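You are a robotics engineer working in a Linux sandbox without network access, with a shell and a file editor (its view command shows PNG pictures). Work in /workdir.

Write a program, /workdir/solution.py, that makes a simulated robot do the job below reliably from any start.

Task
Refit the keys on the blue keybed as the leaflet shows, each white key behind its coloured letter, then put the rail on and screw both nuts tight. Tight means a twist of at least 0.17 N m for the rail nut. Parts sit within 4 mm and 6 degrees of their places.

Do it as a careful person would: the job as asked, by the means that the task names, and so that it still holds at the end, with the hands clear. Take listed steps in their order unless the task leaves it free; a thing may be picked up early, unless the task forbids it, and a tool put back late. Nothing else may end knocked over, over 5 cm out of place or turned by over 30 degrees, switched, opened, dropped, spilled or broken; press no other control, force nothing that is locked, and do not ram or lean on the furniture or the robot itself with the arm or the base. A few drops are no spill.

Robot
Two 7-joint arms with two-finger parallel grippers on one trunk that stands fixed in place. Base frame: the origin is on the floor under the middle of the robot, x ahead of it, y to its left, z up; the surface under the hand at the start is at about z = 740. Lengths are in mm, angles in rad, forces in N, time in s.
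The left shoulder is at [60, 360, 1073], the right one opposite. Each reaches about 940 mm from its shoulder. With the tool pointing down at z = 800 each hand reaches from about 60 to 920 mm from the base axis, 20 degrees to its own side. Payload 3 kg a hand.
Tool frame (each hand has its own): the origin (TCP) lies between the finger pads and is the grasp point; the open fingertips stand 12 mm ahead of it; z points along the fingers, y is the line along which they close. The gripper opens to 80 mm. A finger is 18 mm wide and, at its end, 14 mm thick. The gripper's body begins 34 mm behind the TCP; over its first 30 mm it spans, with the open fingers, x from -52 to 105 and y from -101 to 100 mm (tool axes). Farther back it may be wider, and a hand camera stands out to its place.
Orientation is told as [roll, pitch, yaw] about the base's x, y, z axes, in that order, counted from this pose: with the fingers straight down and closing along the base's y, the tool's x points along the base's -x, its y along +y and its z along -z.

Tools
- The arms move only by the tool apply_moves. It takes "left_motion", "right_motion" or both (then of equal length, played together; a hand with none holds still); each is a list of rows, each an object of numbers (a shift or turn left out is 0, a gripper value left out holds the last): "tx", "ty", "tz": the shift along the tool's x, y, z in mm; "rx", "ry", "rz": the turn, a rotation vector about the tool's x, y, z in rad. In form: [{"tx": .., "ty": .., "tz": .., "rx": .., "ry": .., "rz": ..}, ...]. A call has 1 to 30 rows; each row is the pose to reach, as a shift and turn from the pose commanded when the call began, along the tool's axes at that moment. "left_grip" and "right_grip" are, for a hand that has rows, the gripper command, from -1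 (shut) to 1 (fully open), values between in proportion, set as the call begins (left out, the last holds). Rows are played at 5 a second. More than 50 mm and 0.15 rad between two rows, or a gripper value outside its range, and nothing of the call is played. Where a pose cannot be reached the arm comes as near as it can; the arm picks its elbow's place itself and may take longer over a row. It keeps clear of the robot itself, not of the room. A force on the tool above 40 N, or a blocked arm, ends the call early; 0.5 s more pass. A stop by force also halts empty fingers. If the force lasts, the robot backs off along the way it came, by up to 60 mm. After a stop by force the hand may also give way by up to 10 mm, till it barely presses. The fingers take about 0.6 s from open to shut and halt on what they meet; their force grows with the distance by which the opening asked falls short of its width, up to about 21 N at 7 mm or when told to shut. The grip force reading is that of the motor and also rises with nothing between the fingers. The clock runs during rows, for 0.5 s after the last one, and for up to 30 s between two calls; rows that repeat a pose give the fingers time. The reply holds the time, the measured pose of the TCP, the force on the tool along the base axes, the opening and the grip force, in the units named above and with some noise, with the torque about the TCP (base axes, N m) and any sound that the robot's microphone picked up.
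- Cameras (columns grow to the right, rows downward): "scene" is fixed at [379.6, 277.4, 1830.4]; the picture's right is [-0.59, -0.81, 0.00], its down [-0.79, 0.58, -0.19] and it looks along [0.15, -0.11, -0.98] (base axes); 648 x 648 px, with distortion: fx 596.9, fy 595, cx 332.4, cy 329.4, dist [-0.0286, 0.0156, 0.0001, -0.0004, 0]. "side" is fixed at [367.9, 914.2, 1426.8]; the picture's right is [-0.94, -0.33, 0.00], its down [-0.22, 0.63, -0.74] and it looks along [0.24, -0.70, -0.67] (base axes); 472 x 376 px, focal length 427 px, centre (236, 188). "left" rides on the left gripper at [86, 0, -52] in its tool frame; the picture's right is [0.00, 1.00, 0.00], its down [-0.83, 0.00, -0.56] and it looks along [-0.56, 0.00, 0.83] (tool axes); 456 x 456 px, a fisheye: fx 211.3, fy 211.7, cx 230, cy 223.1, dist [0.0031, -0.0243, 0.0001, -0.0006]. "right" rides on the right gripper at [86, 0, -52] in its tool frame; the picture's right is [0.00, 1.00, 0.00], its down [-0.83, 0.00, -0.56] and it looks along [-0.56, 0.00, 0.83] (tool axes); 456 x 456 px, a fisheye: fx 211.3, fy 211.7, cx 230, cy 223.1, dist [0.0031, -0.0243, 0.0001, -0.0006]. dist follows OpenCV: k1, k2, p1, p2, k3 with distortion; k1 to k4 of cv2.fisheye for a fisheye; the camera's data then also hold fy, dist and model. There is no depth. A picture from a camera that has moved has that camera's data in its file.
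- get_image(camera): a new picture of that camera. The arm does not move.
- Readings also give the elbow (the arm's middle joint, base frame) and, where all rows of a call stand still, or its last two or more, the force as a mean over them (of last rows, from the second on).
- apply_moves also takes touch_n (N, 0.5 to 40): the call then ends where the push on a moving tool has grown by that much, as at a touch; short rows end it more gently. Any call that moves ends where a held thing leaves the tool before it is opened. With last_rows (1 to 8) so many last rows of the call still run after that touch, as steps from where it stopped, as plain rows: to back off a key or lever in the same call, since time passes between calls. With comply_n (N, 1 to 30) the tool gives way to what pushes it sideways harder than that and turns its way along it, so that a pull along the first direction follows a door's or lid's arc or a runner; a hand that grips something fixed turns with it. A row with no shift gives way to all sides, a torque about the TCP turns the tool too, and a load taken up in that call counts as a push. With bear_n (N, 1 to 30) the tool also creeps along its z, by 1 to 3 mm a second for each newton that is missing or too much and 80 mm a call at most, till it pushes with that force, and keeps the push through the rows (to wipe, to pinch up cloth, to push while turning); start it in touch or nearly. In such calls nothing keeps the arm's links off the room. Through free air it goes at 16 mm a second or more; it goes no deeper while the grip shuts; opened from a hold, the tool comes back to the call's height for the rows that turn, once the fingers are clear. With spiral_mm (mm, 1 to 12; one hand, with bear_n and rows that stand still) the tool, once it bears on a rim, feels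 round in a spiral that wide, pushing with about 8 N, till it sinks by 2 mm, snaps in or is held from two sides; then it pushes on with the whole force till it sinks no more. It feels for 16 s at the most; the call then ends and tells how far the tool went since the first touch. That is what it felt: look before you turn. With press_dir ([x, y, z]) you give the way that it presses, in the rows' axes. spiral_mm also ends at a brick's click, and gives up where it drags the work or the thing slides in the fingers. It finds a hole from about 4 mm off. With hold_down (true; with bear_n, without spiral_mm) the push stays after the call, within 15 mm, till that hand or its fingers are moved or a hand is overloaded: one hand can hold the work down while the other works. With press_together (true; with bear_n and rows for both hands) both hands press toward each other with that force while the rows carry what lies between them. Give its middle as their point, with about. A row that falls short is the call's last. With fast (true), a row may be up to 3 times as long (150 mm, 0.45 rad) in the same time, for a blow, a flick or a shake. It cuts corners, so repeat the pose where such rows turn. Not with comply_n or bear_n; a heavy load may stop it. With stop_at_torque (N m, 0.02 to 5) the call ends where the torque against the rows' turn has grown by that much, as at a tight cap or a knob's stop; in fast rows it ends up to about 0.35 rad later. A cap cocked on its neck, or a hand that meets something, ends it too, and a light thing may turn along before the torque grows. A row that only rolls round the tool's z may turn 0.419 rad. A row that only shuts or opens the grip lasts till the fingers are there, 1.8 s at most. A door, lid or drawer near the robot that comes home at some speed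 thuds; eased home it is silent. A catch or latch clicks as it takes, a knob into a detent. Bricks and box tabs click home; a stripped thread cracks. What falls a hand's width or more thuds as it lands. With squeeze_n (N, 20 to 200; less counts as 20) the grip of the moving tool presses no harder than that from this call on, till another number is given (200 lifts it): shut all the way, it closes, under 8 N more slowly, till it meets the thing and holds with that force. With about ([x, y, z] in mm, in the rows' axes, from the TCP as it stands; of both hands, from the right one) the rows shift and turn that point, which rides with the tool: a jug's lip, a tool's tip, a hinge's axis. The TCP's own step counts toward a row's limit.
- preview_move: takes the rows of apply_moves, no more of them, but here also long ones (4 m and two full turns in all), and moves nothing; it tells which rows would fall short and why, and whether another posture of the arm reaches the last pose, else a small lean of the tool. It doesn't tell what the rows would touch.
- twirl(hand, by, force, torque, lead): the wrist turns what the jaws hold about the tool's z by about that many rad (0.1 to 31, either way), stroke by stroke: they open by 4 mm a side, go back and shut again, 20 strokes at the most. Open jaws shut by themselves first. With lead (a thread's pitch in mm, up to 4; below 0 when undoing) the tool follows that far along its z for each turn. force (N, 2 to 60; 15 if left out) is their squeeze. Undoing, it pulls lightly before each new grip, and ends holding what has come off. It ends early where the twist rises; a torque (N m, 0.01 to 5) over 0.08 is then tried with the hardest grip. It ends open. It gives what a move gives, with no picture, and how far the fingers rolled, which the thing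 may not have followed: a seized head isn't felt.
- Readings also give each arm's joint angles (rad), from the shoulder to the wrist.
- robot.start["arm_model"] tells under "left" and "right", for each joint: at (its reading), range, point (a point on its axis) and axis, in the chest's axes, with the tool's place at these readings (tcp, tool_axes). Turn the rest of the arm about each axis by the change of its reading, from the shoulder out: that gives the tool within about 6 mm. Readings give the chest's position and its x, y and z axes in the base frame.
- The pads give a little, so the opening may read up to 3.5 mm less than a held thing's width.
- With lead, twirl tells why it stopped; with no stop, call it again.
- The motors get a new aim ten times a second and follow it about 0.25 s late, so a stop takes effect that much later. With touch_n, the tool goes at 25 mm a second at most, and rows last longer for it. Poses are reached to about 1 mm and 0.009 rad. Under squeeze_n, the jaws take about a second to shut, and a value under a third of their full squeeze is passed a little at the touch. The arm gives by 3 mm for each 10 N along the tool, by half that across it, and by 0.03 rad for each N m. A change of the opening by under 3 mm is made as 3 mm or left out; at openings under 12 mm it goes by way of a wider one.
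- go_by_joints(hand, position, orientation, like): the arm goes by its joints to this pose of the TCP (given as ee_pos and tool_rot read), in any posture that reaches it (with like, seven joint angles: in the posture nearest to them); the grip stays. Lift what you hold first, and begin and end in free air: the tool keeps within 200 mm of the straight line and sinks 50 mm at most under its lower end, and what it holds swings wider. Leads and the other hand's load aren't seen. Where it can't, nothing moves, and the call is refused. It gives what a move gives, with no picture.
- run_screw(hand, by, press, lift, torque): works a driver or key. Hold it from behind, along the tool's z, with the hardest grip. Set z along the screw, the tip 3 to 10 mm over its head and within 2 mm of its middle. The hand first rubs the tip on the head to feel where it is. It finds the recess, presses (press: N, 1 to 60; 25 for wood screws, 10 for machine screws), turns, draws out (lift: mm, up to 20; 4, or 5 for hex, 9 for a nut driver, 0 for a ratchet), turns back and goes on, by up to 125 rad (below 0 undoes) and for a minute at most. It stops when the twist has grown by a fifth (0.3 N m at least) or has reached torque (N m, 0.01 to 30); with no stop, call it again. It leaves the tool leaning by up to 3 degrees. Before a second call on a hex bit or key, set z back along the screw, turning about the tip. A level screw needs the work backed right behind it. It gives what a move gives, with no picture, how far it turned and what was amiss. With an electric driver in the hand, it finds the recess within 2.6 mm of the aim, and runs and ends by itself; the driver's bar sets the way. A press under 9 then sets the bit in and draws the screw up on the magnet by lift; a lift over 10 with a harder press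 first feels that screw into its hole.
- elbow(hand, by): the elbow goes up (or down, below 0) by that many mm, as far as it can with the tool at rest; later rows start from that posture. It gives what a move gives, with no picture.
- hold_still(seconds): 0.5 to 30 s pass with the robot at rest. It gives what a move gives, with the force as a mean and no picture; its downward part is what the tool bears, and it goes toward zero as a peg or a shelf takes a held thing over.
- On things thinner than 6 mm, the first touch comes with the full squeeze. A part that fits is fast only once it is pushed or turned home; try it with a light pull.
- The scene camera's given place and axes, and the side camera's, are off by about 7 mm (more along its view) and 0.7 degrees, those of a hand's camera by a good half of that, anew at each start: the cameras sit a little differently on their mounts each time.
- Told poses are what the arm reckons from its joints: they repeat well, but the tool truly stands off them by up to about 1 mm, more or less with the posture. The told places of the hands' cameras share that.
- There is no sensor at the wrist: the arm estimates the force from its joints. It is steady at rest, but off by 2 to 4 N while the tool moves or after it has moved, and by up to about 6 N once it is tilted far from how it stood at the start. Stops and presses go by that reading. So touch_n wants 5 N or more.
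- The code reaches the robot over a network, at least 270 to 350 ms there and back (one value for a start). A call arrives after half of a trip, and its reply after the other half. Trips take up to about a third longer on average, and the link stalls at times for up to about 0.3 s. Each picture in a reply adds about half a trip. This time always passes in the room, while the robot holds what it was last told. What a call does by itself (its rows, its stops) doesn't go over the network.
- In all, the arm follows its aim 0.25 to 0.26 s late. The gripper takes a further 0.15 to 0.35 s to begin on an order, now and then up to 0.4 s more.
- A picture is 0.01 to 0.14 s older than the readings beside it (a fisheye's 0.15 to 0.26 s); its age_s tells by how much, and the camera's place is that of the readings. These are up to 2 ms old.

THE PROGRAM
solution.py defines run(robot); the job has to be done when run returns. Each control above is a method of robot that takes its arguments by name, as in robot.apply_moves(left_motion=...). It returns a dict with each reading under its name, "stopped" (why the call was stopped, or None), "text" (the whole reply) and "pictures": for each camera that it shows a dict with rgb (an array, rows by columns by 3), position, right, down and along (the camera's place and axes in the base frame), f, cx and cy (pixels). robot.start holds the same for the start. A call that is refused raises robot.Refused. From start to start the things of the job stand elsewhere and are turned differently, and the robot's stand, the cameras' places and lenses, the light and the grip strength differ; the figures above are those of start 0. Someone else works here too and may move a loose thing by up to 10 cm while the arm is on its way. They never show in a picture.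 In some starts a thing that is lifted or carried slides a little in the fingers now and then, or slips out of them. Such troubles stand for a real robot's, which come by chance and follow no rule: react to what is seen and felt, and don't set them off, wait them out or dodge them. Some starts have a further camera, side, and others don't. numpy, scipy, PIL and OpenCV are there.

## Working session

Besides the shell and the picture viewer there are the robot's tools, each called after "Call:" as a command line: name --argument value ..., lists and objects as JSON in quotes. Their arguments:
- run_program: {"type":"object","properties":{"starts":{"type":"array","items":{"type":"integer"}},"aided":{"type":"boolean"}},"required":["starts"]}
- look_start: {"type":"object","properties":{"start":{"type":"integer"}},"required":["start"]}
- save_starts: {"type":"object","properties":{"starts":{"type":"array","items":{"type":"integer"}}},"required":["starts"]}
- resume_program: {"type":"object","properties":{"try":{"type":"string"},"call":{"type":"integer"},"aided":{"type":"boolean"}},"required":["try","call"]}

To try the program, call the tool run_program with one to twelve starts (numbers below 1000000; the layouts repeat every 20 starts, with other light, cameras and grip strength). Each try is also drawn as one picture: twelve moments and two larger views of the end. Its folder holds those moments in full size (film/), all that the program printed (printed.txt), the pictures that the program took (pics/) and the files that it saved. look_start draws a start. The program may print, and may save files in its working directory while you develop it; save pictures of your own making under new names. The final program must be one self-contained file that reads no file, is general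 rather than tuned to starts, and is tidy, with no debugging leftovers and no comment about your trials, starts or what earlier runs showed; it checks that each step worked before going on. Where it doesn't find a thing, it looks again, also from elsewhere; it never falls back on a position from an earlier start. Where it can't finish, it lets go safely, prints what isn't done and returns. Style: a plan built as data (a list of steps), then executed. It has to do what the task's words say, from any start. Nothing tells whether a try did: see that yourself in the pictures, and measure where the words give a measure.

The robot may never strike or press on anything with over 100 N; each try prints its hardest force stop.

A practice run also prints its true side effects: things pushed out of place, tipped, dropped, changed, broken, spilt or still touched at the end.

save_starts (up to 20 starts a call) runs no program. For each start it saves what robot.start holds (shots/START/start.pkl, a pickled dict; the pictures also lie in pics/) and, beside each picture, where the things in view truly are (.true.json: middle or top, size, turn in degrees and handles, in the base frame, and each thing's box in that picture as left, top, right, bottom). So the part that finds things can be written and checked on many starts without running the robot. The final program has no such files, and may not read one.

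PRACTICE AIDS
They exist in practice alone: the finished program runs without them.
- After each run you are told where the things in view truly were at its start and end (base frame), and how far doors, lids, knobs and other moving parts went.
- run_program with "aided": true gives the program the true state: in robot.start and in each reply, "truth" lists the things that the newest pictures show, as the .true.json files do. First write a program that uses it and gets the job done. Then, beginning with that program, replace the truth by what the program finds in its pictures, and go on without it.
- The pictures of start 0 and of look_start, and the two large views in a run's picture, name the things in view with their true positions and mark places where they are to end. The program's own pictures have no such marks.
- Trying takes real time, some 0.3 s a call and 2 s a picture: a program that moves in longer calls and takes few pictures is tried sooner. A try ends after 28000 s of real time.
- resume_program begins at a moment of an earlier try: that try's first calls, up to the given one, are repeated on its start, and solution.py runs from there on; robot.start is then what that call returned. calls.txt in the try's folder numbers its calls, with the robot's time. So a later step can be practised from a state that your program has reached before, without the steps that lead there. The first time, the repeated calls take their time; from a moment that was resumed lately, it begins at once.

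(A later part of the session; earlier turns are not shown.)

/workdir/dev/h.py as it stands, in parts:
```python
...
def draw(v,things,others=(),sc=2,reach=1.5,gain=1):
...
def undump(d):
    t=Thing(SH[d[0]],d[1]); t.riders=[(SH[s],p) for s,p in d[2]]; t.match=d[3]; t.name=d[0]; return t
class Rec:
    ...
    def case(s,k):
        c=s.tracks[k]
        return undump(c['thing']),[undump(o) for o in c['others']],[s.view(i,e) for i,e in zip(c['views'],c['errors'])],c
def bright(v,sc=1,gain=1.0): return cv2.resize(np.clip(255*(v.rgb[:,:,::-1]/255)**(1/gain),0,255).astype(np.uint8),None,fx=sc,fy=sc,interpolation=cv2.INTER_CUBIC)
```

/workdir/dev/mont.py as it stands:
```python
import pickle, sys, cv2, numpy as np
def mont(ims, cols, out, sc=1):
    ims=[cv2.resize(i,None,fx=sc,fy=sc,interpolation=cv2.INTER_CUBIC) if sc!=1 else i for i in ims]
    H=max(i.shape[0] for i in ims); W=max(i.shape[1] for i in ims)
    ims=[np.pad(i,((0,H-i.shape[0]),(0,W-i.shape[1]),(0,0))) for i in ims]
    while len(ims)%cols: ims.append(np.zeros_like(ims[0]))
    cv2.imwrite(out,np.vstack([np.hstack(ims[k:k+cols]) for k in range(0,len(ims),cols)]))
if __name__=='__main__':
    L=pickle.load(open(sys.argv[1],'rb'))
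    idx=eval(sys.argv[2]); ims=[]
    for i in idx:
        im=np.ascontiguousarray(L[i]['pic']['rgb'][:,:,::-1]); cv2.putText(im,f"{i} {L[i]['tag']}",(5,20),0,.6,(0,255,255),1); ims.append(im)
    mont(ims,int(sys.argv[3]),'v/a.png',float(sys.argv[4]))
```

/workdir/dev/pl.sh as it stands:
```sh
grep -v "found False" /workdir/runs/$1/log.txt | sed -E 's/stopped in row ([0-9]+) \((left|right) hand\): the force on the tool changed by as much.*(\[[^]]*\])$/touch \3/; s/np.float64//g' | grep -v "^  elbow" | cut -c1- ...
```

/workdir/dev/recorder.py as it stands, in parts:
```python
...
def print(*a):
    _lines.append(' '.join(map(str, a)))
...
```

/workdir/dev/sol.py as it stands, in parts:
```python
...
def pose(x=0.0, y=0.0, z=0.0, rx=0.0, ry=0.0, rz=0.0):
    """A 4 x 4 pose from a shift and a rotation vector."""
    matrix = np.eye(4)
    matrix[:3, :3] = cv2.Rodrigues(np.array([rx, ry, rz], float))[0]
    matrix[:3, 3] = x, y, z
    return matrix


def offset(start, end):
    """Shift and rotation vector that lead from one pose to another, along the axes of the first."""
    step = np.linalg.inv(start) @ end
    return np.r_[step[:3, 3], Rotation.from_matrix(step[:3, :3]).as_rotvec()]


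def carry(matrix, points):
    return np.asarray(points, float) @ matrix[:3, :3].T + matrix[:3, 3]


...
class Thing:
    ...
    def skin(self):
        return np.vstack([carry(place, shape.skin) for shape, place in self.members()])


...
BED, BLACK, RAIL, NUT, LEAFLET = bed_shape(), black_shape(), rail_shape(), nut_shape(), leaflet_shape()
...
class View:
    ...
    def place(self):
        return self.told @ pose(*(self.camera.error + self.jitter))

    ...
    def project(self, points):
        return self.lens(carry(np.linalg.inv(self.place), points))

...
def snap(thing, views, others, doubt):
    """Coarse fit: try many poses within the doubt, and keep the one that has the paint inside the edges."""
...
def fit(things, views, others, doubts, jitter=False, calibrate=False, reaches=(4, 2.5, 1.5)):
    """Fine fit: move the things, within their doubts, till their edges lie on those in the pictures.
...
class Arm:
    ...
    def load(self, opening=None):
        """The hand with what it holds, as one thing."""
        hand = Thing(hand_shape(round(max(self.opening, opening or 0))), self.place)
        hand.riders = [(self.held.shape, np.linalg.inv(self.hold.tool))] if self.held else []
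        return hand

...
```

```bash
cd /workdir; bash dev/pl.sh 031_start304 "fit the black key D sharp 2" 170 | head -32; python3 - <<'E'
import pickle
L=pickle.load(open('/workdir/runs/031_start304/rec.pkl','rb'))
for i,v in enumerate(L['views']):
    if v['step'] and 'D sharp' in v['step']: print(i,v['n'],v['tool'][:3,3].round(1),end=' | ')
E
ls runs/031_start304/pics | sed -n 100,112p
```

```text
fit the black key D sharp 2 624
  STOP left [722.8 238.5 775. ] touch [1.4, -0.6, 2.6]
  STOP left [721.8 238.8 774.8] touch [2.5, -1.8, 1.4]
  look again [722.669 -18.796 740.688]
  pick left moved [ 0.093  1.22   0.027 -0.001  0.001  0.009] match 0.75 hold [  0.    37.   -24.82  -0.19  -0.19  -1.56] spare 170
fit the black key D sharp: the part is not between the fingers
fit the black key D sharp 3 659
  look again [677.641 236.754 753.016]
  pick left moved [ 0.333 -0.349 -0.935 -0.001 -0.006  0.01 ] match 0.8 hold [  0.    37.   -24.82  -0.19  -0.19  -1.56] spare 166
  between [ 0.665 -0.705 -0.215  0.01  -0.035 -0.016] 0.67
  grip 12.0 22.8
  held [ 0.917 -2.885  2.818 -0.04  -0.009 -0.013] 0.65 bed [-0.349  0.217  0.077 -0.     0.    -0.001] 0.8
  held [ 0.  0. -0.  0. -0. -0.] 0.45 bed [ 0.058 -0.043  0.12  -0.     0.     0.001] 0.71
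  STOP left [794.7  29.8 809.6] touch [2.3, -2.4, 1.1]
  STOP left [794.5  29.8 809.3] touch [1.1, -1.7, 2.4]
  down: rise 13.6 left [-1.3 -0.3 -4.8] z 809.3 F [1.1, -1.7, 2.4]
  held [ 0.738  0.671 -0.134 -0.008 -0.003 -0.007] 0.63 bed [ 0.25  -0.444 -0.12  -0.     0.001  0.   ] 0.75
  STOP left [792.9  29.5 807.8] touch [-0.4, -2.7, 2.2]
  STOP left [793.1  29.9 808.2] touch [1.8, -3.3, 1.6]
  down: rise 13.2 left [-1.  -0.8 -3.8] z 808.2 F [1.8, -3.3, 1.6]
  held [ 0. -0.  0. -0. -0. -0.] 0.45 bed [ 0.164 -0.317  0.178  0.001  0.     0.002] 0.71
  STOP left [793.6  29.9 808.8] touch [2.7, -0.2, 2.1]
  STOP left [793.4  29.8 808.6] touch [1.9, 0.4, 2.2]
  down: rise 13.2 left [-0.3 -0.9 -4.1] z 808.6 F [1.9, 0.4, 2.2]
  held [-0.  0. -0. -0. -0. -0.] 0.5 bed [-0.325  0.411 -0.075  0.     0.001 -0.001] 0.73
  down: rise 13.2 left [-1.  -1.8 -1.9] z 806.6 F [2.4, -5.7, 5.8]
  SHORT left [-1.25 -3.29 -2.4   0.01  0.    0.  ] [791.  32. 852.] [0.48, 0.956, -0.056, 1.237, -0.164, 0.709, 0.62]
  seated True ((0.62), 3, (0.8)) bed 0.81
fit the black key F sharp 0 733
  pick right moved [-0.942  0.183 -0.017 -0.001 -0.     0.   ] match 0.85 hold [  0.   -18.   -23.5    0.     0.    -1.57] spare 181
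  between [ 0.133  0.196  0.408  0.001 -0.006 -0.001] 0.76
  grip 12.0 23.2
58 59 [713.  239.2 856.1] | 59 60 [714.  238.5 774.3] | 60 61 [777.   27.5 821.1] | 61 62 [778.   29.5 819.6] | 62 63 [779.4  29.4 819.3] | 63 64 [776.9  30.8 820.8] | 64 65 [777.   30.5 820.8] | 65 66 [777.4  30.1 821.7] | 66 67 [777.2  29.9 822.5] | 67 68 [778.5  30.7 820.2] | 68 69 [745.2  47.4 855.3] | 69 70 [749.5 -81.9 855.7] | 70 71 [713.5 237.  856.8] | 71 72 [714.3 240.6 774.4] | 72 73 [776.4  27.5 820.7] | 73 74 [782.   30.2 818.5] | 74 75 [780.6  29.6 819.9] | 75 76 [781.3  29.4 818.9] | 76 77 [782.5  28.5 820. ] | 77 78 [784.2  28.8 818.6] | 78 79 [784.   28.3 818.7] | 79 80 [746.2  47.3 855.1] | 80 81 [749.  -82.3 855.2] | 81 82 [712.6 236.3 854.3] | 82 83 [715.8 238.8 777.6] | 83 84 [687.6 321.7 890.2] | 84 85 [627.8 236.9 930.1] | 85 86 [687.5 151.4 890.2] | 86 87 [721.4 238.7 855. ] | 87 88 [721.3 239.  774.3] | 88 89 [777.5  27.6 820.4] | 89 90 [780.8  29.7 819.8] | 90 91 [781.4  28.9 820.2] | 91 92 [779.3  30.3 819.7] | 92 93 [778.9  30.7 820.8] | 93 94 [748.7 -45.  854.3] | 206_left.png
210_left.json
210_left.png
214_left.json
214_left.png
226_right.json
226_right.png
229_left.json
229_left.png
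233_left.json
233_left.png
236_left.json
236_left.png
```

```bash
cd /workdir; ls dev; grep -n "^def " dev/rp.py dev/replay.py dev/common.py dev/viz.py 2>/dev/null; grep -l "rec.pkl" dev/*.py
```

```text
ba.py
ba19.pkl
cam19.pkl
col.pkl
col2.pkl
cs.py
ev.py
fd.py
fit0.pkl
fit1.pkl
fit13.pkl
fit14.pkl
fit17.pkl
fit7.pkl
geo.py
h.py
leaflets.py
lg.sh
m2.py
m2.sh
m3.py
m4.py
m5.py
mock.py
mont.py
pl.sh
recorder.py
s15.sh
sol.py
stack.py
t1.py
t10.py
t11.py
t12.py
t13.py
t14.py
t15.py
t16.py
t17.py
t18.py
t19.py
t2.py
t20.py
t21.py
t22.py
t23.py
t24.py
t25.py
t26.py
t27.py
t28.py
t29.py
t3.py
t30.py
t31.py
t32.py
t32.sh
t33.py
t34.py
t35.py
t36.py
t37.py
t4.py
t40.py
t41.py
t42.py
t42.sh
t43.py
t44.py
t45.py
t46.py
t47.py
t48.py
t5.py
t6.py
t7.py
tr.py
tu.py
vw.py
when.py
where.py
x_capture.py
x_drop.py
x_lie.py
x_meet.py
x_pass.py
x_res.py
x_resume.py
x_slip.py
x_twist.py
x_twist2.py
xlib.py
dev/h.py
dev/recorder.py
dev/t18.py
dev/t30.py
dev/t32.py
dev/t42.py
dev/t45.py
dev/x_res.py
```

```bash
cd /workdir; cat dev/h.py; cat dev/t45.py | head -40
```

```text
import sys, pickle, time, json, glob
sys.path.insert(0,'/workdir/dev')
from sol import *
from mont import mont
np.set_printoptions(precision=3,suppress=True,linewidth=170)
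R0=np.diag([-1.,1,-1,1])
def toolpose(r,h):
    T=np.eye(4); T[:3,:3]=Rotation.from_euler('xyz',r[h+'_tool_rot']).as_matrix(); T[:3,3]=r[h+'_ee_pos']; return T@R0
def load(run):
    L=pickle.load(open(f'/workdir/runs/{run}/log.pkl','rb')); cams={c:Camera() for c in ('left','right','scene')}
    V=[View(l['pic'],cams[l['cam']],*((toolpose(l['read'],l['cam']),l['read'][l['cam']+'_width']) if l['cam']!='scene' else ())) for l in L]
    return L,V,cams
SH={p:PARTS[n].shape for n,(_,p) in WHITE_NOTES.items()}; SH.update(black=BLACK,bed=BED,rail=RAIL,nut=NUT,leaflet=LEAFLET); NAME={v:k for k,v in SH.items()}
def truth_things(tr):
    out={}
    for t in tr:
        n=t['name']; k='bed' if 'keybed' in n else 'rail' if n=='key rail' else 'nut' if 'nut' in n else n.split()[0]
        if k not in SH: continue
        th=Thing(SH[k],pose(*t['centre'][:2],t['foot_top_z'][0],0,0,np.radians(t['yaw']+(90 if k=='rail' else 0)))); th.name=k
        out[(k,tuple(t['centre']))]=th
    return list(out.values())
def draw(v,things,others=(),sc=2,reach=1.5,gain=1):
    im=cv2.resize(np.clip(255*(v.rgb[:,:,::-1]/255)**(1/gain),0,255).astype(np.uint8),None,fx=sc,fy=sc,interpolation=cv2.INTER_CUBIC)
    for t in things:
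        m=v.marks(t,list(things)+list(others))
        if not len(m.points): continue
        f,s=v.find_edges(m,reach)
        for p,q,w,k in zip(m.pixels,f,s,m.scale):
            ok=w>.5 and np.linalg.norm(p-q)<k
            cv2.circle(im,tuple(np.round(((p+.5)*sc-.5)*4).astype(int)),5,(0,255,0) if ok else (0,255,255) if w>.5 else (0,0,255),-1,cv2.LINE_AA,2)
    return im
def undump(d):
    t=Thing(SH[d[0]],d[1]); t.riders=[(SH[s],p) for s,p in d[2]]; t.match=d[3]; t.name=d[0]; return t
class Rec:
    def __init__(s,run):
        s.run=run; s.log=pickle.load(open(f'/workdir/runs/{run}/rec.pkl','rb')); s.tracks=s.log['tracks']
        s.files=[f[:-4] for f in sorted(glob.glob(f'/workdir/runs/{run}/pics/*.png'),key=lambda f:int(f.split('/')[-1].split('_')[0])) if '/000_' not in f]
        s.cams={c:Camera() for c in ('left','right','scene')}
    def view(s,i,error=None):
        m=s.log['views'][i]; f=s.files[m['n']-1]; j=json.load(open(f+'.json')); j['rgb']=cv2.imread(f+'.png')[:,:,::-1]
        name=f.split('_')[-1]
        if error is None: c=s.cams[name]
        else: c=Camera(); c.error=error; c.gain=s.gain(name)
        v=View(j,c,m['tool'],m['opening']); v.truth=m['truth']; v.name=name; v.file=f; return v
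    def gain(s,name):
        if not hasattr(s,'gains'):
            s.gains={}; cams=s.cams; s.cams={c:Camera() for c in cams}; V=[s.view(i) for i in range(1,13)]
            for n in ('left','right'): s.cams[n].balance(V); s.gains[n]=s.cams[n].gain
            s.cams=cams
        return s.gains[name]
    def case(s,k):
        c=s.tracks[k]
        return undump(c['thing']),[undump(o) for o in c['others']],[s.view(i,e) for i,e in zip(c['views'],c['errors'])],c
def bright(v,sc=1,gain=1.0): return cv2.resize(np.clip(255*(v.rgb[:,:,::-1]/255)**(1/gain),0,255).astype(np.uint8),None,fx=sc,fy=sc,interpolation=cv2.INTER_CUBIC)
# nuts: as believed against turned over
from h import *
import sol
sol.print=lambda *a:None
half=int(sys.argv[1]); out=[]
for run in sorted(glob.glob('/workdir/runs/0[12][0-9]_*/rec.pkl'))[half::2]:
    r=Rec(run.split('/')[-2])
    if r.run[:3]<'019': continue
    for k,c in enumerate(r.tracks):
        if c['thing'][0]!='nut' or c['by'] not in('pick',): continue
        t,others,V,c=r.case(k)
        for v,i in zip(V,c['views']): v.rgb=v.rgb/v.camera.gain*r.log['views'][i]['gain']
        b=Bench(); b.bed=next((o for o in others if o.shape is BED),t); b.loose=[o for o in others+[t] if o.shape not in (BED,LEAFLET)]
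        p0=t.place; m=[]
        for p in (p0,p0@NUT_OVER):
            t.place=p; b.track(t,V,NUDGED.copy()); m.append(t.match)
        out.append((r.run+':'+str(k),bool(r.log['views'][c['views'][0]]['opening']<60),round(p0[2,2],1),*np.round(m,2)))
pickle.dump(out,open(f'/tmp/b{half}.pkl','wb'))
```

```bash
cd /workdir/dev; cat > t50.py <<'E'
from h import *
r=Rec(sys.argv[1]); ims=[]
for k,c in enumerate(r.tracks):
    if c['by']=='see_held' and c['thing'][0]=='black' and c['views'][0] in map(int,sys.argv[2:]):
        t,others,V,c=r.case(k); a=undump(c['after']); v=V[0]
        px=v.project(a.skin()); lo=np.maximum(px.min(0)-25,0).astype(int); hi=(px.max(0)+25).astype(int); mid=(lo[0]+hi[0])//2
        for im in (bright(v,4,1.6),draw(v,[a],others,sc=4,gain=1.6)):
            ims.append(im[lo[1]*4:lo[1]*4+1000,(mid-50)*4:(mid+50)*4])
h=min(i.shape[0] for i in ims); cv2.imwrite('/workdir/v/a.png',np.hstack([i[:h] for i in ims]))
E
python3 t50.py 031_start304 60 62
```

```text
(no output)
```

View /workdir/v/a.png

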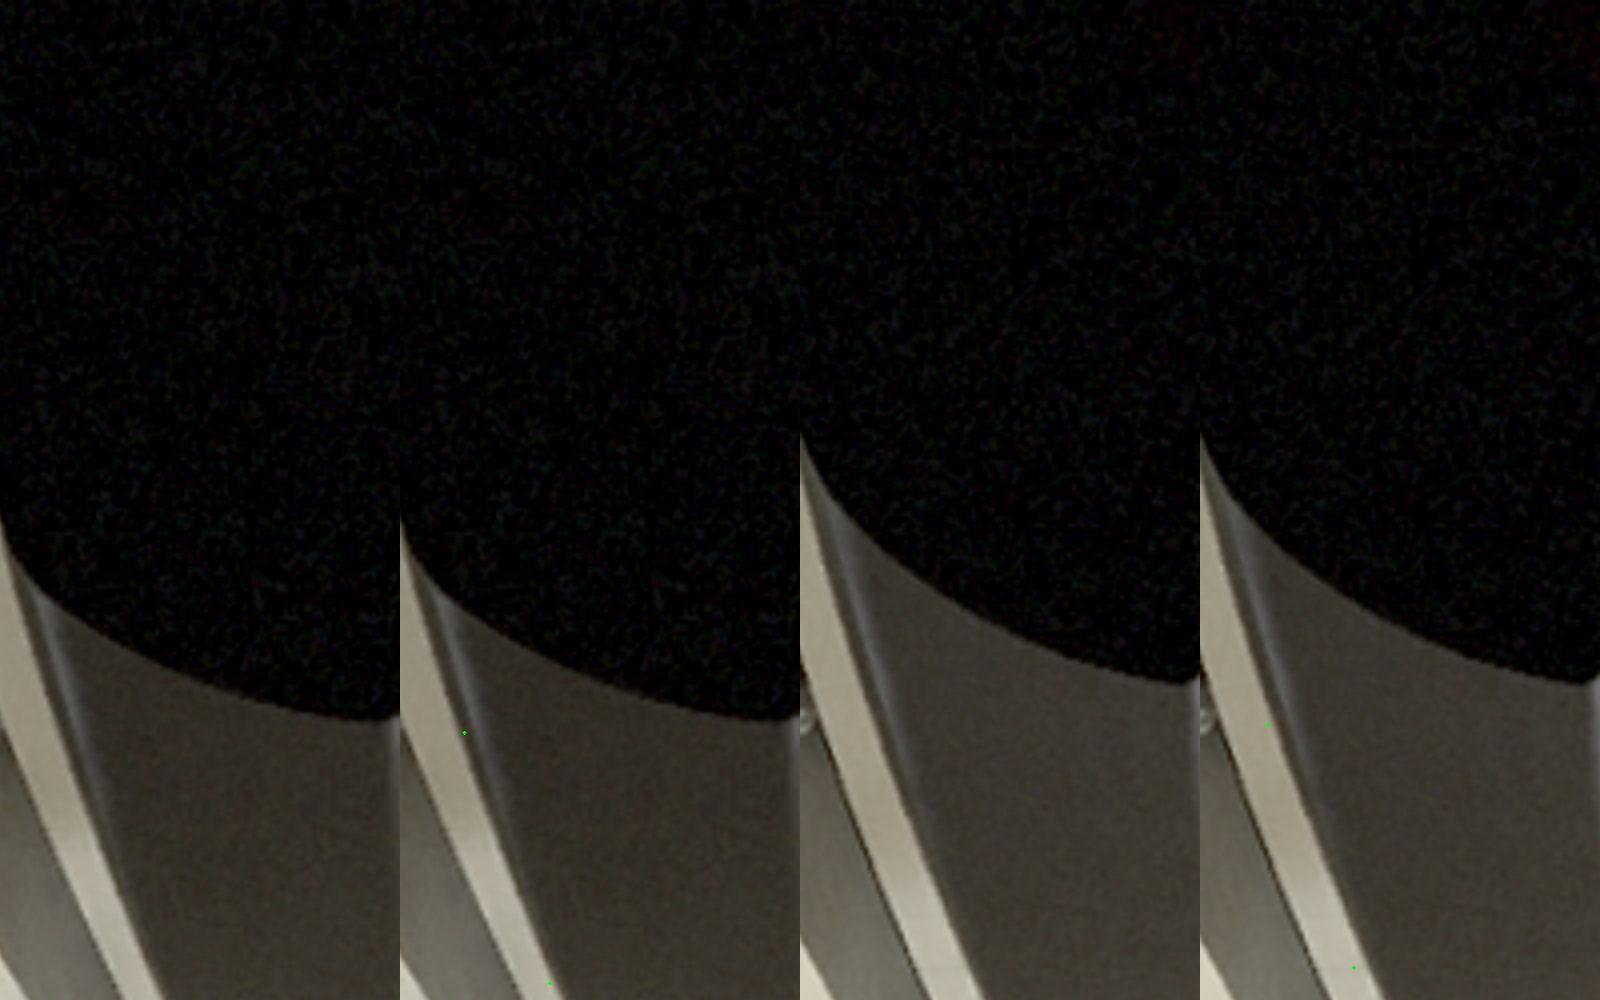

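```bash
cd /workdir/dev; cat > t50.py <<'E'
from h import *
r=Rec(sys.argv[1]); ims=[]
for k,c in enumerate(r.tracks):
    if c['by'] in ('see_held','pick') and c['views'][0] in map(int,sys.argv[2:]):
        t,others,V,c=r.case(k); a=undump(c['after']); v=V[0]
        ims.append(draw(v,[a]+[o for o in others if o.shape is BED],others,sc=2,gain=1.5)[:,130:790])
cv2.imwrite('/workdir/v/a.png',np.hstack(ims))
E
python3 t50.py 031_start304 60 62
```

```text
(no output)
```

View /workdir/v/a.png

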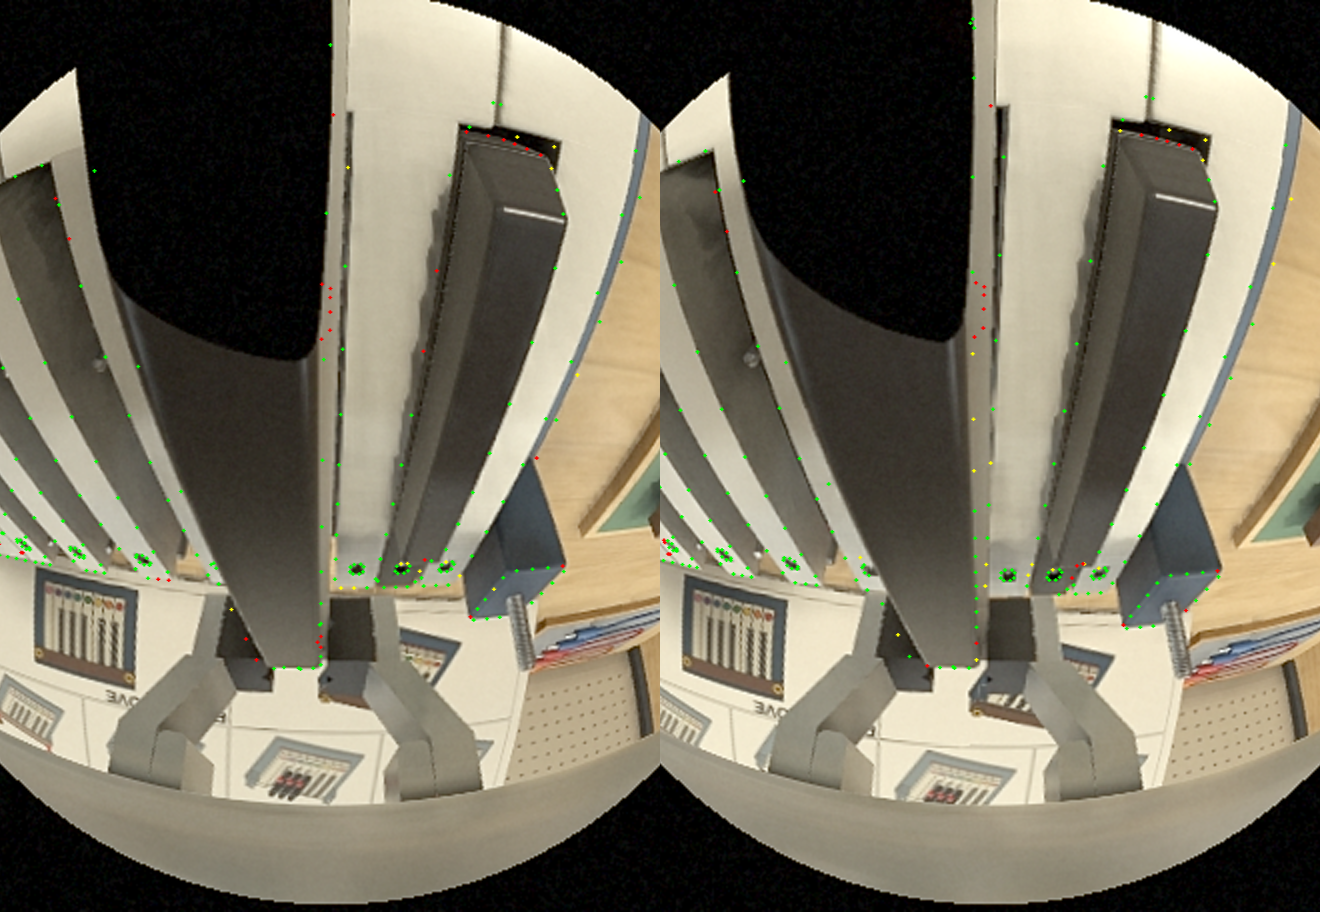

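```bash
cd /workdir; cat > dev/t51.py <<'E'
import glob,re,collections,numpy as np
S=collections.defaultdict(list)
for f in sorted(glob.glob('/workdir/runs/0[23]*/log.txt')):
    if f.split('/')[-2][:3]<'021': continue
    step=None; cur=None
    for l in open(f):
        if not l.startswith(' ') and ': ' not in l: step=l
        m=re.match(r'  pick (\w+) .* hold \[(.*?)\]',l)
        if m:
            h=np.array(m[2].split(),float); kind='black' if 'black' in step else 'white' if 'white' in step else 'rail' if 'rail' in step else 'nut'
            cur=dict(run=f.split('/')[-2],downs=[],held=[]); S[kind,round(h[1]),round(h[3],2),round(h[4],2)].append(cur)
        m=re.match(r'  down: .* left \[(.*?)\]',l)
        if m and cur: cur['downs'].append(float(m[1].split()[2]))
        m=re.match(r'  held \[(.*?)\] (\S+)',l)
        if m and cur: cur['held'].append(list(map(float,m[1].split()))+[float(m[2])])
for k,v in sorted(S.items()):
    v=[c for c in v if c['downs']]
    if not v or k[0]!='black': continue
    H=np.array([c['held'][0] for c in v])
    print(k,len(v),'first fails',sum(c['downs'][0]<-2.5 for c in v),'extra',[(c['run'][:3]+'_'+c['run'][9:],len(c['downs'])) for c in v if len(c['downs'])>1],'rms',np.sqrt((H[:,:6]**2).mean(0)).round(3).tolist(),'match',H[:,6].mean().round(2))
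for kind in ('white','rail','nut'):
    v=[c for k,w in S.items() if k[0]==kind for c in w if c['downs']]; print(kind,len(v),[(c['run'][:3]+'_'+c['run'][9:],len(c['downs'])) for c in v if len(c['downs'])>1])
E
python3 dev/t51.py; grep "^survey" runs/031_start304/log.txt; cat runs/031_start304/pics/206_left.json
```

```text
('black', -18, np.float64(-0.19), np.float64(-0.19)) 3 first fails 0 extra [] rms [0.408, 0.71, 1.151, 0.005, 0.003, 0.004] match 0.73
('black', -18, np.float64(-0.09), np.float64(-0.09)) 4 first fails 0 extra [] rms [0.289, 0.399, 1.445, 0.004, 0.003, 0.003] match 0.86
('black', -18, np.float64(0.0), np.float64(0.0)) 4 first fails 0 extra [] rms [0.42, 1.013, 0.784, 0.024, 0.002, 0.001] match 0.84
('black', -7, np.float64(0.0), np.float64(0.0)) 4 first fails 0 extra [] rms [1.151, 0.466, 0.281, 0.004, 0.004, 0.001] match 0.88
('black', 4, np.float64(0.0), np.float64(0.0)) 3 first fails 0 extra [] rms [0.761, 0.058, 0.648, 0.003, 0.006, 0.004] match 0.82
('black', 15, np.float64(0.0), np.float64(0.0)) 48 first fails 1 extra [('030_263', 6)] rms [0.626, 0.513, 0.851, 0.013, 0.005, 0.005] match 0.77
('black', 26, np.float64(0.0), np.float64(0.0)) 3 first fails 0 extra [] rms [0.881, 0.563, 0.749, 0.01, 0.007, 0.005] match 0.81
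('black', 37, np.float64(-0.31), np.float64(0.31)) 4 first fails 0 extra [] rms [0.54, 0.702, 1.02, 0.022, 0.006, 0.003] match 0.82
('black', 37, np.float64(-0.19), np.float64(-0.19)) 27 first fails 4 extra [('030_275', 2), ('031_304', 6), ('031_304', 6), ('031_304', 4)] rms [0.676, 0.969, 1.068, 0.019, 0.006, 0.006] match 0.71
('black', 37, np.float64(-0.09), np.float64(-0.09)) 19 first fails 0 extra [] rms [0.589, 0.74, 0.954, 0.014, 0.005, 0.004] match 0.73
('black', 37, np.float64(0.0), np.float64(0.0)) 98 first fails 1 extra [('023_201', 6)] rms [0.678, 0.544, 0.903, 0.016, 0.006, 0.005] match 0.84
('black', 37, np.float64(0.09), np.float64(0.09)) 12 first fails 0 extra [] rms [1.175, 0.974, 1.133, 0.03, 0.01, 0.005] match 0.91
('black', 37, np.float64(0.19), np.float64(0.19)) 3 first fails 0 extra [] rms [0.787, 0.378, 0.278, 0.004, 0.004, 0.005] match 0.94
('black', 48, np.float64(-0.31), np.float64(0.31)) 1 first fails 0 extra [] rms [0.336, 0.375, 0.823, 0.025, 0.003, 0.002] match 0.76
white 368 [('021_105', 2), ('021_112', 2), ('024_237', 2), ('028_252', 2), ('030_261', 2), ('031_306', 5), ('021_105', 2)]
rail 47 []
nut 94 []
survey [747.6 -14.9 740. ] -1.614 [array([ 6.994, -2.332,  9.139, -0.007,  0.005, -0.002]), array([ 5.602,  1.273, -5.728,  0.001, -0.004,  0.009])] missing []
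{"position": [526.7, 277.3, 886.1], "right": [-0.0466, 0.9989, 0.0002], "down": [0.6687, 0.031, 0.7429], "along": [0.7421, 0.0347, -0.6694], "f": 211.3, "cx": 230.0, "cy": 223.1, "fy": 211.7, "dist": [0.0031, -0.0243, 0.0001, -0.0006], "model": "fisheye", "age_s": 0.236}
```

```bash
cd /workdir/dev; cat > t52.py <<'E'
from h import *
import sol
sol.print=lambda *a:None
r=Rec(sys.argv[1]); ims=[]
for k,c in enumerate(r.tracks):
    if c['by'] in ('see_held','pick') and c['views'][0] in map(int,sys.argv[2:]):
        t,others,V,c=r.case(k); v=V[0]; p0=t.place
        v.rgb=v.rgb/v.camera.gain*r.log['views'][c['views'][0]]['gain']
        depth=carry(np.linalg.inv(v.place)@p0,t.shape.corners)[:,2].min()
        print(c['views'],'eye in key',carry(np.linalg.inv(p0),v.place[:3,3]).round(1),'depth',depth.round(1),'tool in key',(np.linalg.inv(p0)@v.tool)[:3,3].round(1))
        ims.append(draw(v,[t],others,sc=2,gain=1.5,reach=4)[:760,200:600])
        fit([t],V,others,[c['doubt']]); print('   plain',offset(p0,t.place),round(t.match,2))
        t.place=p0; snap(t,V,others,c['doubt']*2); print('   snap ',offset(p0,t.place)); fit([t],V,others,[c['doubt']]); print('   +fit ',offset(p0,t.place),round(t.match,2))
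cv2.imwrite('/workdir/v/a.png',np.hstack(ims))
E
python3 t52.py 031_start304 59 60 72 88
```

```text
[59] eye in key [ -5.4 -53.9  47.4] depth 8.7 tool in key [ 0.2 37.5 25.1]
   plain [-1.067  1.427 -0.024  0.001 -0.004 -0.001] 0.73
   snap  [-0.804 -4.974 -1.441 -0.006  0.002 -0.009]
   +fit  [-1.102 -4.387 -0.64  -0.005  0.002 -0.003] 0.68
[60] eye in key [ -6.1 -55.   47.2] depth 9.5 tool in key [ 0.1 36.1 25.2]
   plain [-0.124  0.5    0.025  0.017 -0.001 -0.   ] 0.45
   snap  [ 0.023  3.208 -0.746 -0.005 -0.009 -0.009]
   +fit  [ 1.244 -0.308  0.042  0.041 -0.011 -0.019] 0.82
[72] eye in key [ -6.3 -54.2  47.3] depth 9.1 tool in key [-0.2 36.9 24.9]
   plain [-0.091  1.783 -0.011  0.018 -0.002  0.005] 0.56
   snap  [-0.044 -4.245  0.231  0.047 -0.003 -0.007]
   +fit  [ 1.322 -3.419  0.596  0.048 -0.009 -0.016] 0.74
[88] eye in key [ -6.4 -53.1  46.4] depth 7.5 tool in key [-0.5 38.  24.6]
   plain [-0.358  0.733  0.788  0.031 -0.003  0.001] 0.43
   snap  [ 0.182 -2.483  2.862 -0.047 -0.014 -0.011]
   +fit  [ 0.917 -2.885  2.818 -0.04  -0.009 -0.013] 0.65
```

View /workdir/v/a.png

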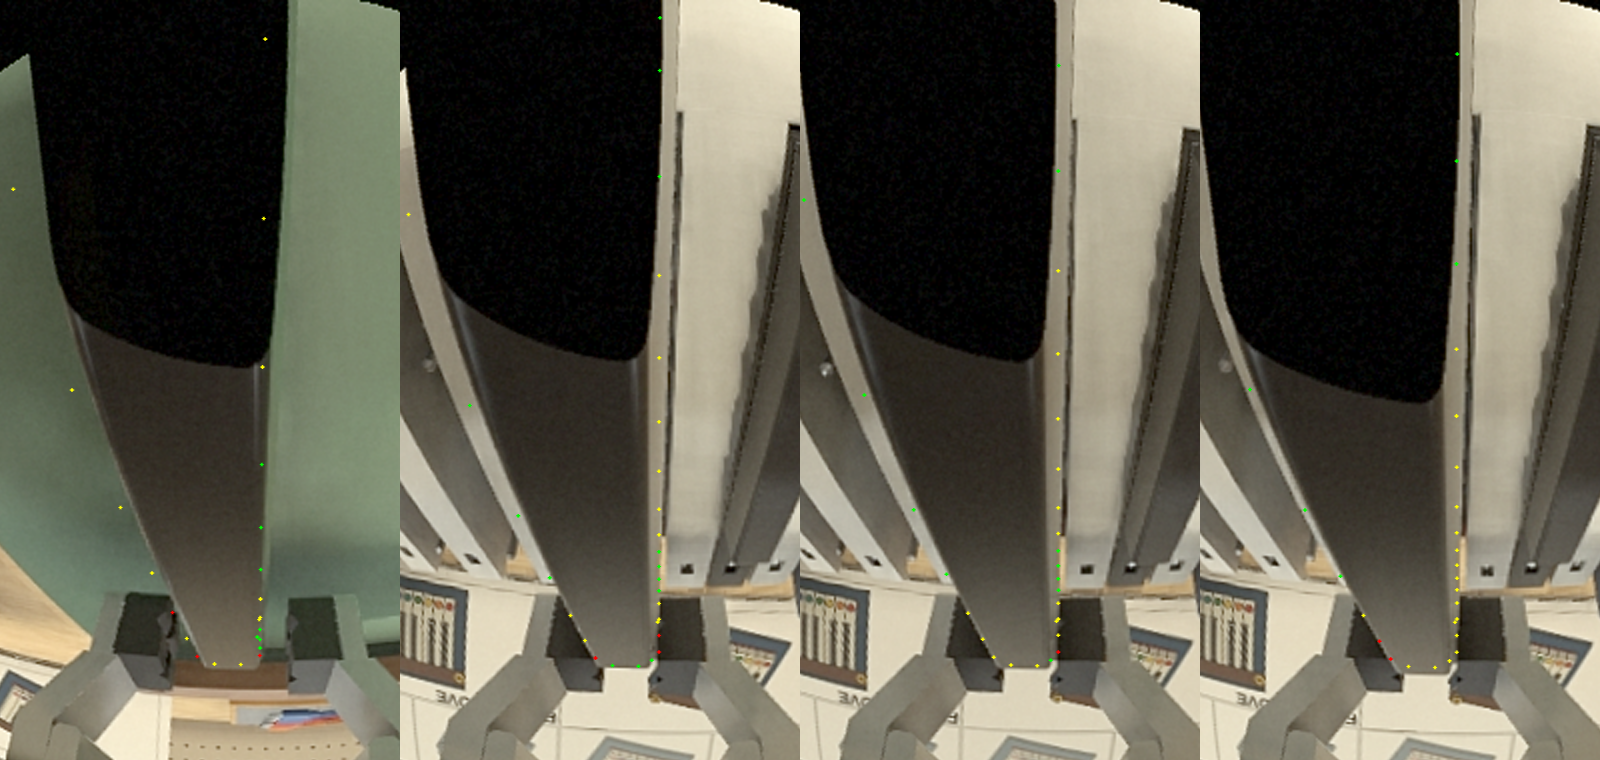

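```bash
cd /workdir/dev; cat > t53.py <<'E'
from h import *
rows=[]
for run in sorted(glob.glob('/workdir/runs/0[23]*/rec.pkl')):
    name=run.split('/')[-2]
    if name[:3]<'021' or name[:3]=='029': continue
    r=Rec(name); fresh=False
    for k,c in enumerate(r.tracks):
        if c['by']=='pick': fresh=True
        if c['by']=='see_held' and c['thing'][0] not in('bed',) and fresh:
            fresh=False; m=r.log['views'][c['views'][0]]; j=json.load(open(r.files[m['n']-1]+'.json'))
            T=np.eye(4); T[:3,:3]=np.array([j['right'],j['down'],j['along']]).T; T[:3,3]=j['position']; T=T@pose(*c['errors'][0])
            t=undump(c['thing']); a=undump(c['after'])
            rows.append((name,t.name,carry(np.linalg.inv(T)@t.place,t.shape.skin)[:,2].min(),*offset(t.place,a.place),a.match))
pickle.dump(rows,open('/tmp/t53.pkl','wb'))
for kind in ('black','white','rail'):
    R=np.array([r[2:] for r in rows if (r[1] if r[1] in('black','rail','nut') else 'white')==kind])
    for lo,hi in ((-99,12),(12,15),(15,18),(18,21),(21,25),(25,30),(30,99)):
        S=R[(R[:,0]>=lo)&(R[:,0]<hi)]
        if len(S): print(kind,lo,hi,len(S),'rms',np.sqrt((S[:,1:7]**2).mean(0)).round(3),'max|y|',np.abs(S[:,2]).max().round(1),'max yaw',np.abs(S[:,6]).max().round(3),'match',S[:,7].mean().round(2),S[:,7].min().round(2))
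E
python3 t53.py
```

```text
black -99 12 3 rms [1.174 2.589 1.663 0.043 0.01  0.016] max|y| 3.4 max yaw 0.019 match 0.74 0.65
black 12 15 4 rms [0.856 0.523 1.027 0.009 0.009 0.003] max|y| 0.9 max yaw 0.004 match 0.67 0.63
black 15 18 7 rms [0.392 0.502 1.018 0.005 0.004 0.003] max|y| 1.1 max yaw 0.006 match 0.74 0.67
black 18 21 8 rms [0.763 0.587 0.971 0.02  0.004 0.004] max|y| 1.2 max yaw 0.006 match 0.7 0.58
black 21 25 10 rms [0.306 0.659 0.696 0.008 0.003 0.005] max|y| 1.4 max yaw 0.012 match 0.72 0.54
black 25 30 24 rms [0.553 0.516 0.819 0.012 0.004 0.005] max|y| 1.3 max yaw 0.009 match 0.79 0.66
black 30 99 177 rms [0.722 0.596 0.93  0.017 0.006 0.005] max|y| 2.0 max yaw 0.012 match 0.82 0.66
white 25 30 8 rms [0.297 0.22  0.552 0.002 0.002 0.002] max|y| 0.4 max yaw 0.004 match 0.83 0.69
white 30 99 359 rms [0.702 0.46  0.556 0.012 0.005 0.003] max|y| 2.1 max yaw 0.012 match 0.87 0.58
rail 15 18 1 rms [0.454 0.577 0.784 0.006 0.002 0.002] max|y| 0.6 max yaw 0.002 match 0.89 0.89
rail 18 21 4 rms [0.812 1.599 1.931 0.013 0.002 0.002] max|y| 2.2 max yaw 0.004 match 0.85 0.78
rail 21 25 15 rms [0.726 1.137 1.062 0.004 0.002 0.002] max|y| 2.0 max yaw 0.005 match 0.78 0.59
rail 25 30 10 rms [0.603 1.014 1.265 0.007 0.002 0.002] max|y| 2.2 max yaw 0.003 match 0.76 0.59
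rail 30 99 16 rms [0.633 0.578 1.174 0.007 0.002 0.003] max|y| 1.3 max yaw 0.008 match 0.77 0.62
```

```bash
cd /workdir; bash dev/pl.sh 031_start306 "fit the white key D" 150 | grep -vE "^  (between|grip|STOP)" | head -90
```

```text
fit the white key D 0 110
  pick left moved [-0.198  0.279 -0.049 -0.001 -0.001 -0.   ] match 0.98 hold [  0.    10.   -23.5    0.     0.    -1.57] spare 210
fit the white key D: the part is not between the fingers
fit the white key D 1 119
  look again [569.889 374.889 749.165]
  found True white [594. 394. 749.] roll 0.01 pitch 0.0 70 0.98 1.0
  aside to [475.396  97.368 739.894] -0.0 quarters (0, (0.006431997418212978)) left [  0.    83.   -23.5    0.     0.     1.57]
  pick left moved [-0.311 -0.234  0.508 -0.001 -0.001  0.001] match 0.98 hold [  0.    83.   -23.5    0.     0.     1.57] spare 45
  pick right moved [ 0.663 -0.677 -0.169  0.001  0.     0.002] match 0.81 hold [  0.    10.   -23.5    0.     0.    -1.57] spare 172
  held [ 0.  0.  0.  0.  0. -0.] 0.61 bed [-0.115  0.062  0.594 -0.    -0.    -0.   ] 0.72
  down: rise 11.8 left [ 0.  -0.3 -7.2] z 809.8 F [0.5, -0.1, 0.7]
  held [ 0.  0. -0.  0.  0.  0.] 0.6 bed [-0.3    0.087 -0.099 -0.    -0.     0.003] 0.65
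  down: rise 11.8 left [-0.7  0.3 -7.5] z 810.0 F [-1.2, -0.9, 1.1]
  held [ 0.  0.  0.  0. -0. -0.] 0.61 bed [ 0.021  0.043 -0.016 -0.    -0.    -0.   ] 0.66
  down: rise 11.8 left [-0.2 -0.2 -7.5] z 809.9 F [-1.2, -1.5, 1.6]
  held [ 0.  0.  0. -0. -0. -0.] 0.6 bed [ 0.064  0.026  0.029 -0.    -0.    -0.   ] 0.71
  down: rise 11.8 left [-0.2 -0.3 -7.4] z 809.8 F [-1.7, -1.3, 0.8]
  held [ 0.  0.  0. -0. -0. -0.] 0.61 bed [ 0.12   0.52  -0.142 -0.    -0.     0.   ] 0.7
  down: rise 11.8 left [ 0.  -0.8  0.7] z 801.6 F [-2.2, -3.9, 0.8]
  seated True ((0.57), 5, (0.5)) bed 0.7
fit the white key E 0 254
  pick left moved [ 0.229 -0.041 -0.168 -0.     0.     0.001] match 0.98 hold [ -4.7   10.   -23.5    0.     0.    -1.57] spare 183
  held [-0.918  0.089  0.003  0.003 -0.008  0.001] 0.89 bed [-0.695 -0.547 -0.211  0.001  0.     0.002] 0.77
  down: rise 11.9 left [ 0.1 -0.2 -0.3] z 802.6 F [3.6, -0.5, 0.5]
  seated True ((0.98), 29, (0.8)) bed 0.71
fit the white key F 0 285
fit the white key F: the part is not to be seen
fit the white key F 1 285
  look again None
  found True white [ 571. -368.  749.] roll -0.02 pitch 0.0 57 0.89 0.99
  pick right moved [-0.679 -0.296  0.654 -0.001 -0.    -0.002] match 0.98 hold [  5.04  10.   -23.5    0.     0.    -1.57] spare 208
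  held [-1.421 -0.06  -0.104 -0.002 -0.01   0.005] 0.79 bed [ 0.018  0.632  0.243  0.    -0.    -0.001] 0.76
  down: rise 11.6 left [ 0.5  0.1 -0.1] z 802.5 F [-0.5, -0.6, 0.5]
  seated True ((0.7), 12, (0.8)) bed 0.68
fit the white key G 0 404
  pick left moved [-0.083  0.026 -0.055  0.    -0.001  0.   ] match 0.98 hold [  1.68  10.   -23.5    0.     0.    -1.57] spare 229
  held [-1.031 -0.16  -0.119  0.002 -0.007 -0.003] 0.84 bed [-0.482 -0.788 -0.344 -0.    -0.001 -0.001] 0.81
  down: rise 11.9 left [-0.  -0.1  0.3] z 801.8 F [2.1, 0.3, 0.3]
  seated True ((0.98), 29, (1.0)) bed 0.77
fit the white key A 0 435
  pick left moved [-0.267  0.05   0.032  0.     0.     0.   ] match 0.98 hold [ -1.68  10.   -23.5    0.     0.    -1.57] spare 83
  held [-0.697 -0.323 -0.341 -0.    -0.005 -0.003] 0.86 bed [-0.071  0.312  0.042 -0.     0.    -0.   ] 0.8
  down: rise 10.9 left [-0.2 -0.1 -0.4] z 802.5 F [1.2, -0.1, -1.0]
  seated True ((0.98), 29, (1.0)) bed 0.74
fit the white key B 0 460
fit the white key B: the part is not to be seen
fit the white key B 1 460
  look again None
fit the white key B: the part is not to be seen
fit the white key B 2 514
  look again None
  found True white [ 572. -291.  760.] roll -2.13 pitch -0.0 25 0.68 0.84
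  meetings 8 0.49
  meetings 9 0.47
  meetings 5 0.68
  meetings 4 0.58
  meetings 4 0.68
  meetings 5 0.59
  meetings 11 0.41
  meetings 4 0.7
  meetings 8 0.49
  meetings 6 0.69
  meetings 4 0.72
  meetings 4 0.58
  meetings 3 0.75
  meetings 11 0.42
  meetings 6 0.71
  aside to [480.832  -8.    740.497] -0.0 quarters (3, (-0.5593664210029843)) left [  0.   -83.   -25.39  -0.43   0.43   1.53]
fit the white key B: the part is not where it was
fit the white key B 3 636
  look again [ 571.803 -290.67   759.718]
  found True white [ 570. -273.  749.] roll 0.0 pitch 0.0 22 0.86 1.0
  pick right moved [-0.448  0.375  0.585 -0.001 -0.     0.001] match 0.98 hold [ -5.04  10.   -23.5    0.     0.    -1.57] spare 192
  held [-0.951 -0.33   0.14  -0.001 -0.008  0.005] 0.73 bed [ 0.16   0.399 -0.306 -0.     0.    -0.001] 0.61
  down: rise 10.9 left [-0.1 -0.2  0.6] z 801.5 F [-2.2, -2.2, 0.9]
  seated True ((0.84), 21, (0.5)) bed 0.56
fit the white key high C 0 679
  pick left moved [ 0.342 -0.216 -0.076 -0.001 -0.001 -0.001] match 0.98 hold [  0.    10.   -23.5    0.     0.    -1.57] spare 201
  held [-0.84  -0.171 -0.363  0.001 -0.006 -0.002] 0.89 bed [ 0.06  -0.273  0.036 -0.    -0.    -0.   ] 0.78
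  down: rise 11.3 left [0.  0.3 0.4] z 801.9 F [3.5, 1.2, -0.4]
  seated True ((0.97), 28, (1.3)) bed 0.77
fit the black key C sharp 0 712
  pick left moved [ 1.112  0.406 -0.22  -0.     0.001  0.005] match 0.74 hold [  0.    15.   -23.5    0.     0.    -1.57] spare 219
  held [-0.784  0.221  0.485  0.007 -0.005  0.   ] 0.82 bed [-0.034  0.243 -0.265  0.001 -0.001 -0.   ] 0.86
  down: rise 11.9 left [-0.1 -0.1 -0. ] z 802.5 F [3.0, -1.7, -0.2]
  seated True ((0.64), 3, (0.6)) bed 0.75
fit the black key D sharp 0 740
  pick left moved [ 0.441  0.567 -0.208 -0.     0.001  0.002] match 0.86 hold [  0.    37.   -23.5    0.     0.    -1.57] spare 194
  held [-0.257 -0.072 -0.283  0.004 -0.002  0.004] 0.79 bed [ 0.187 -0.342 -0.262 -0.002  0.001  0.   ] 0.81
  down: rise 11.9 left [ 0.3 -0.3  0.2] z 802.1 F [1.6, 0.4, 0.4]
```

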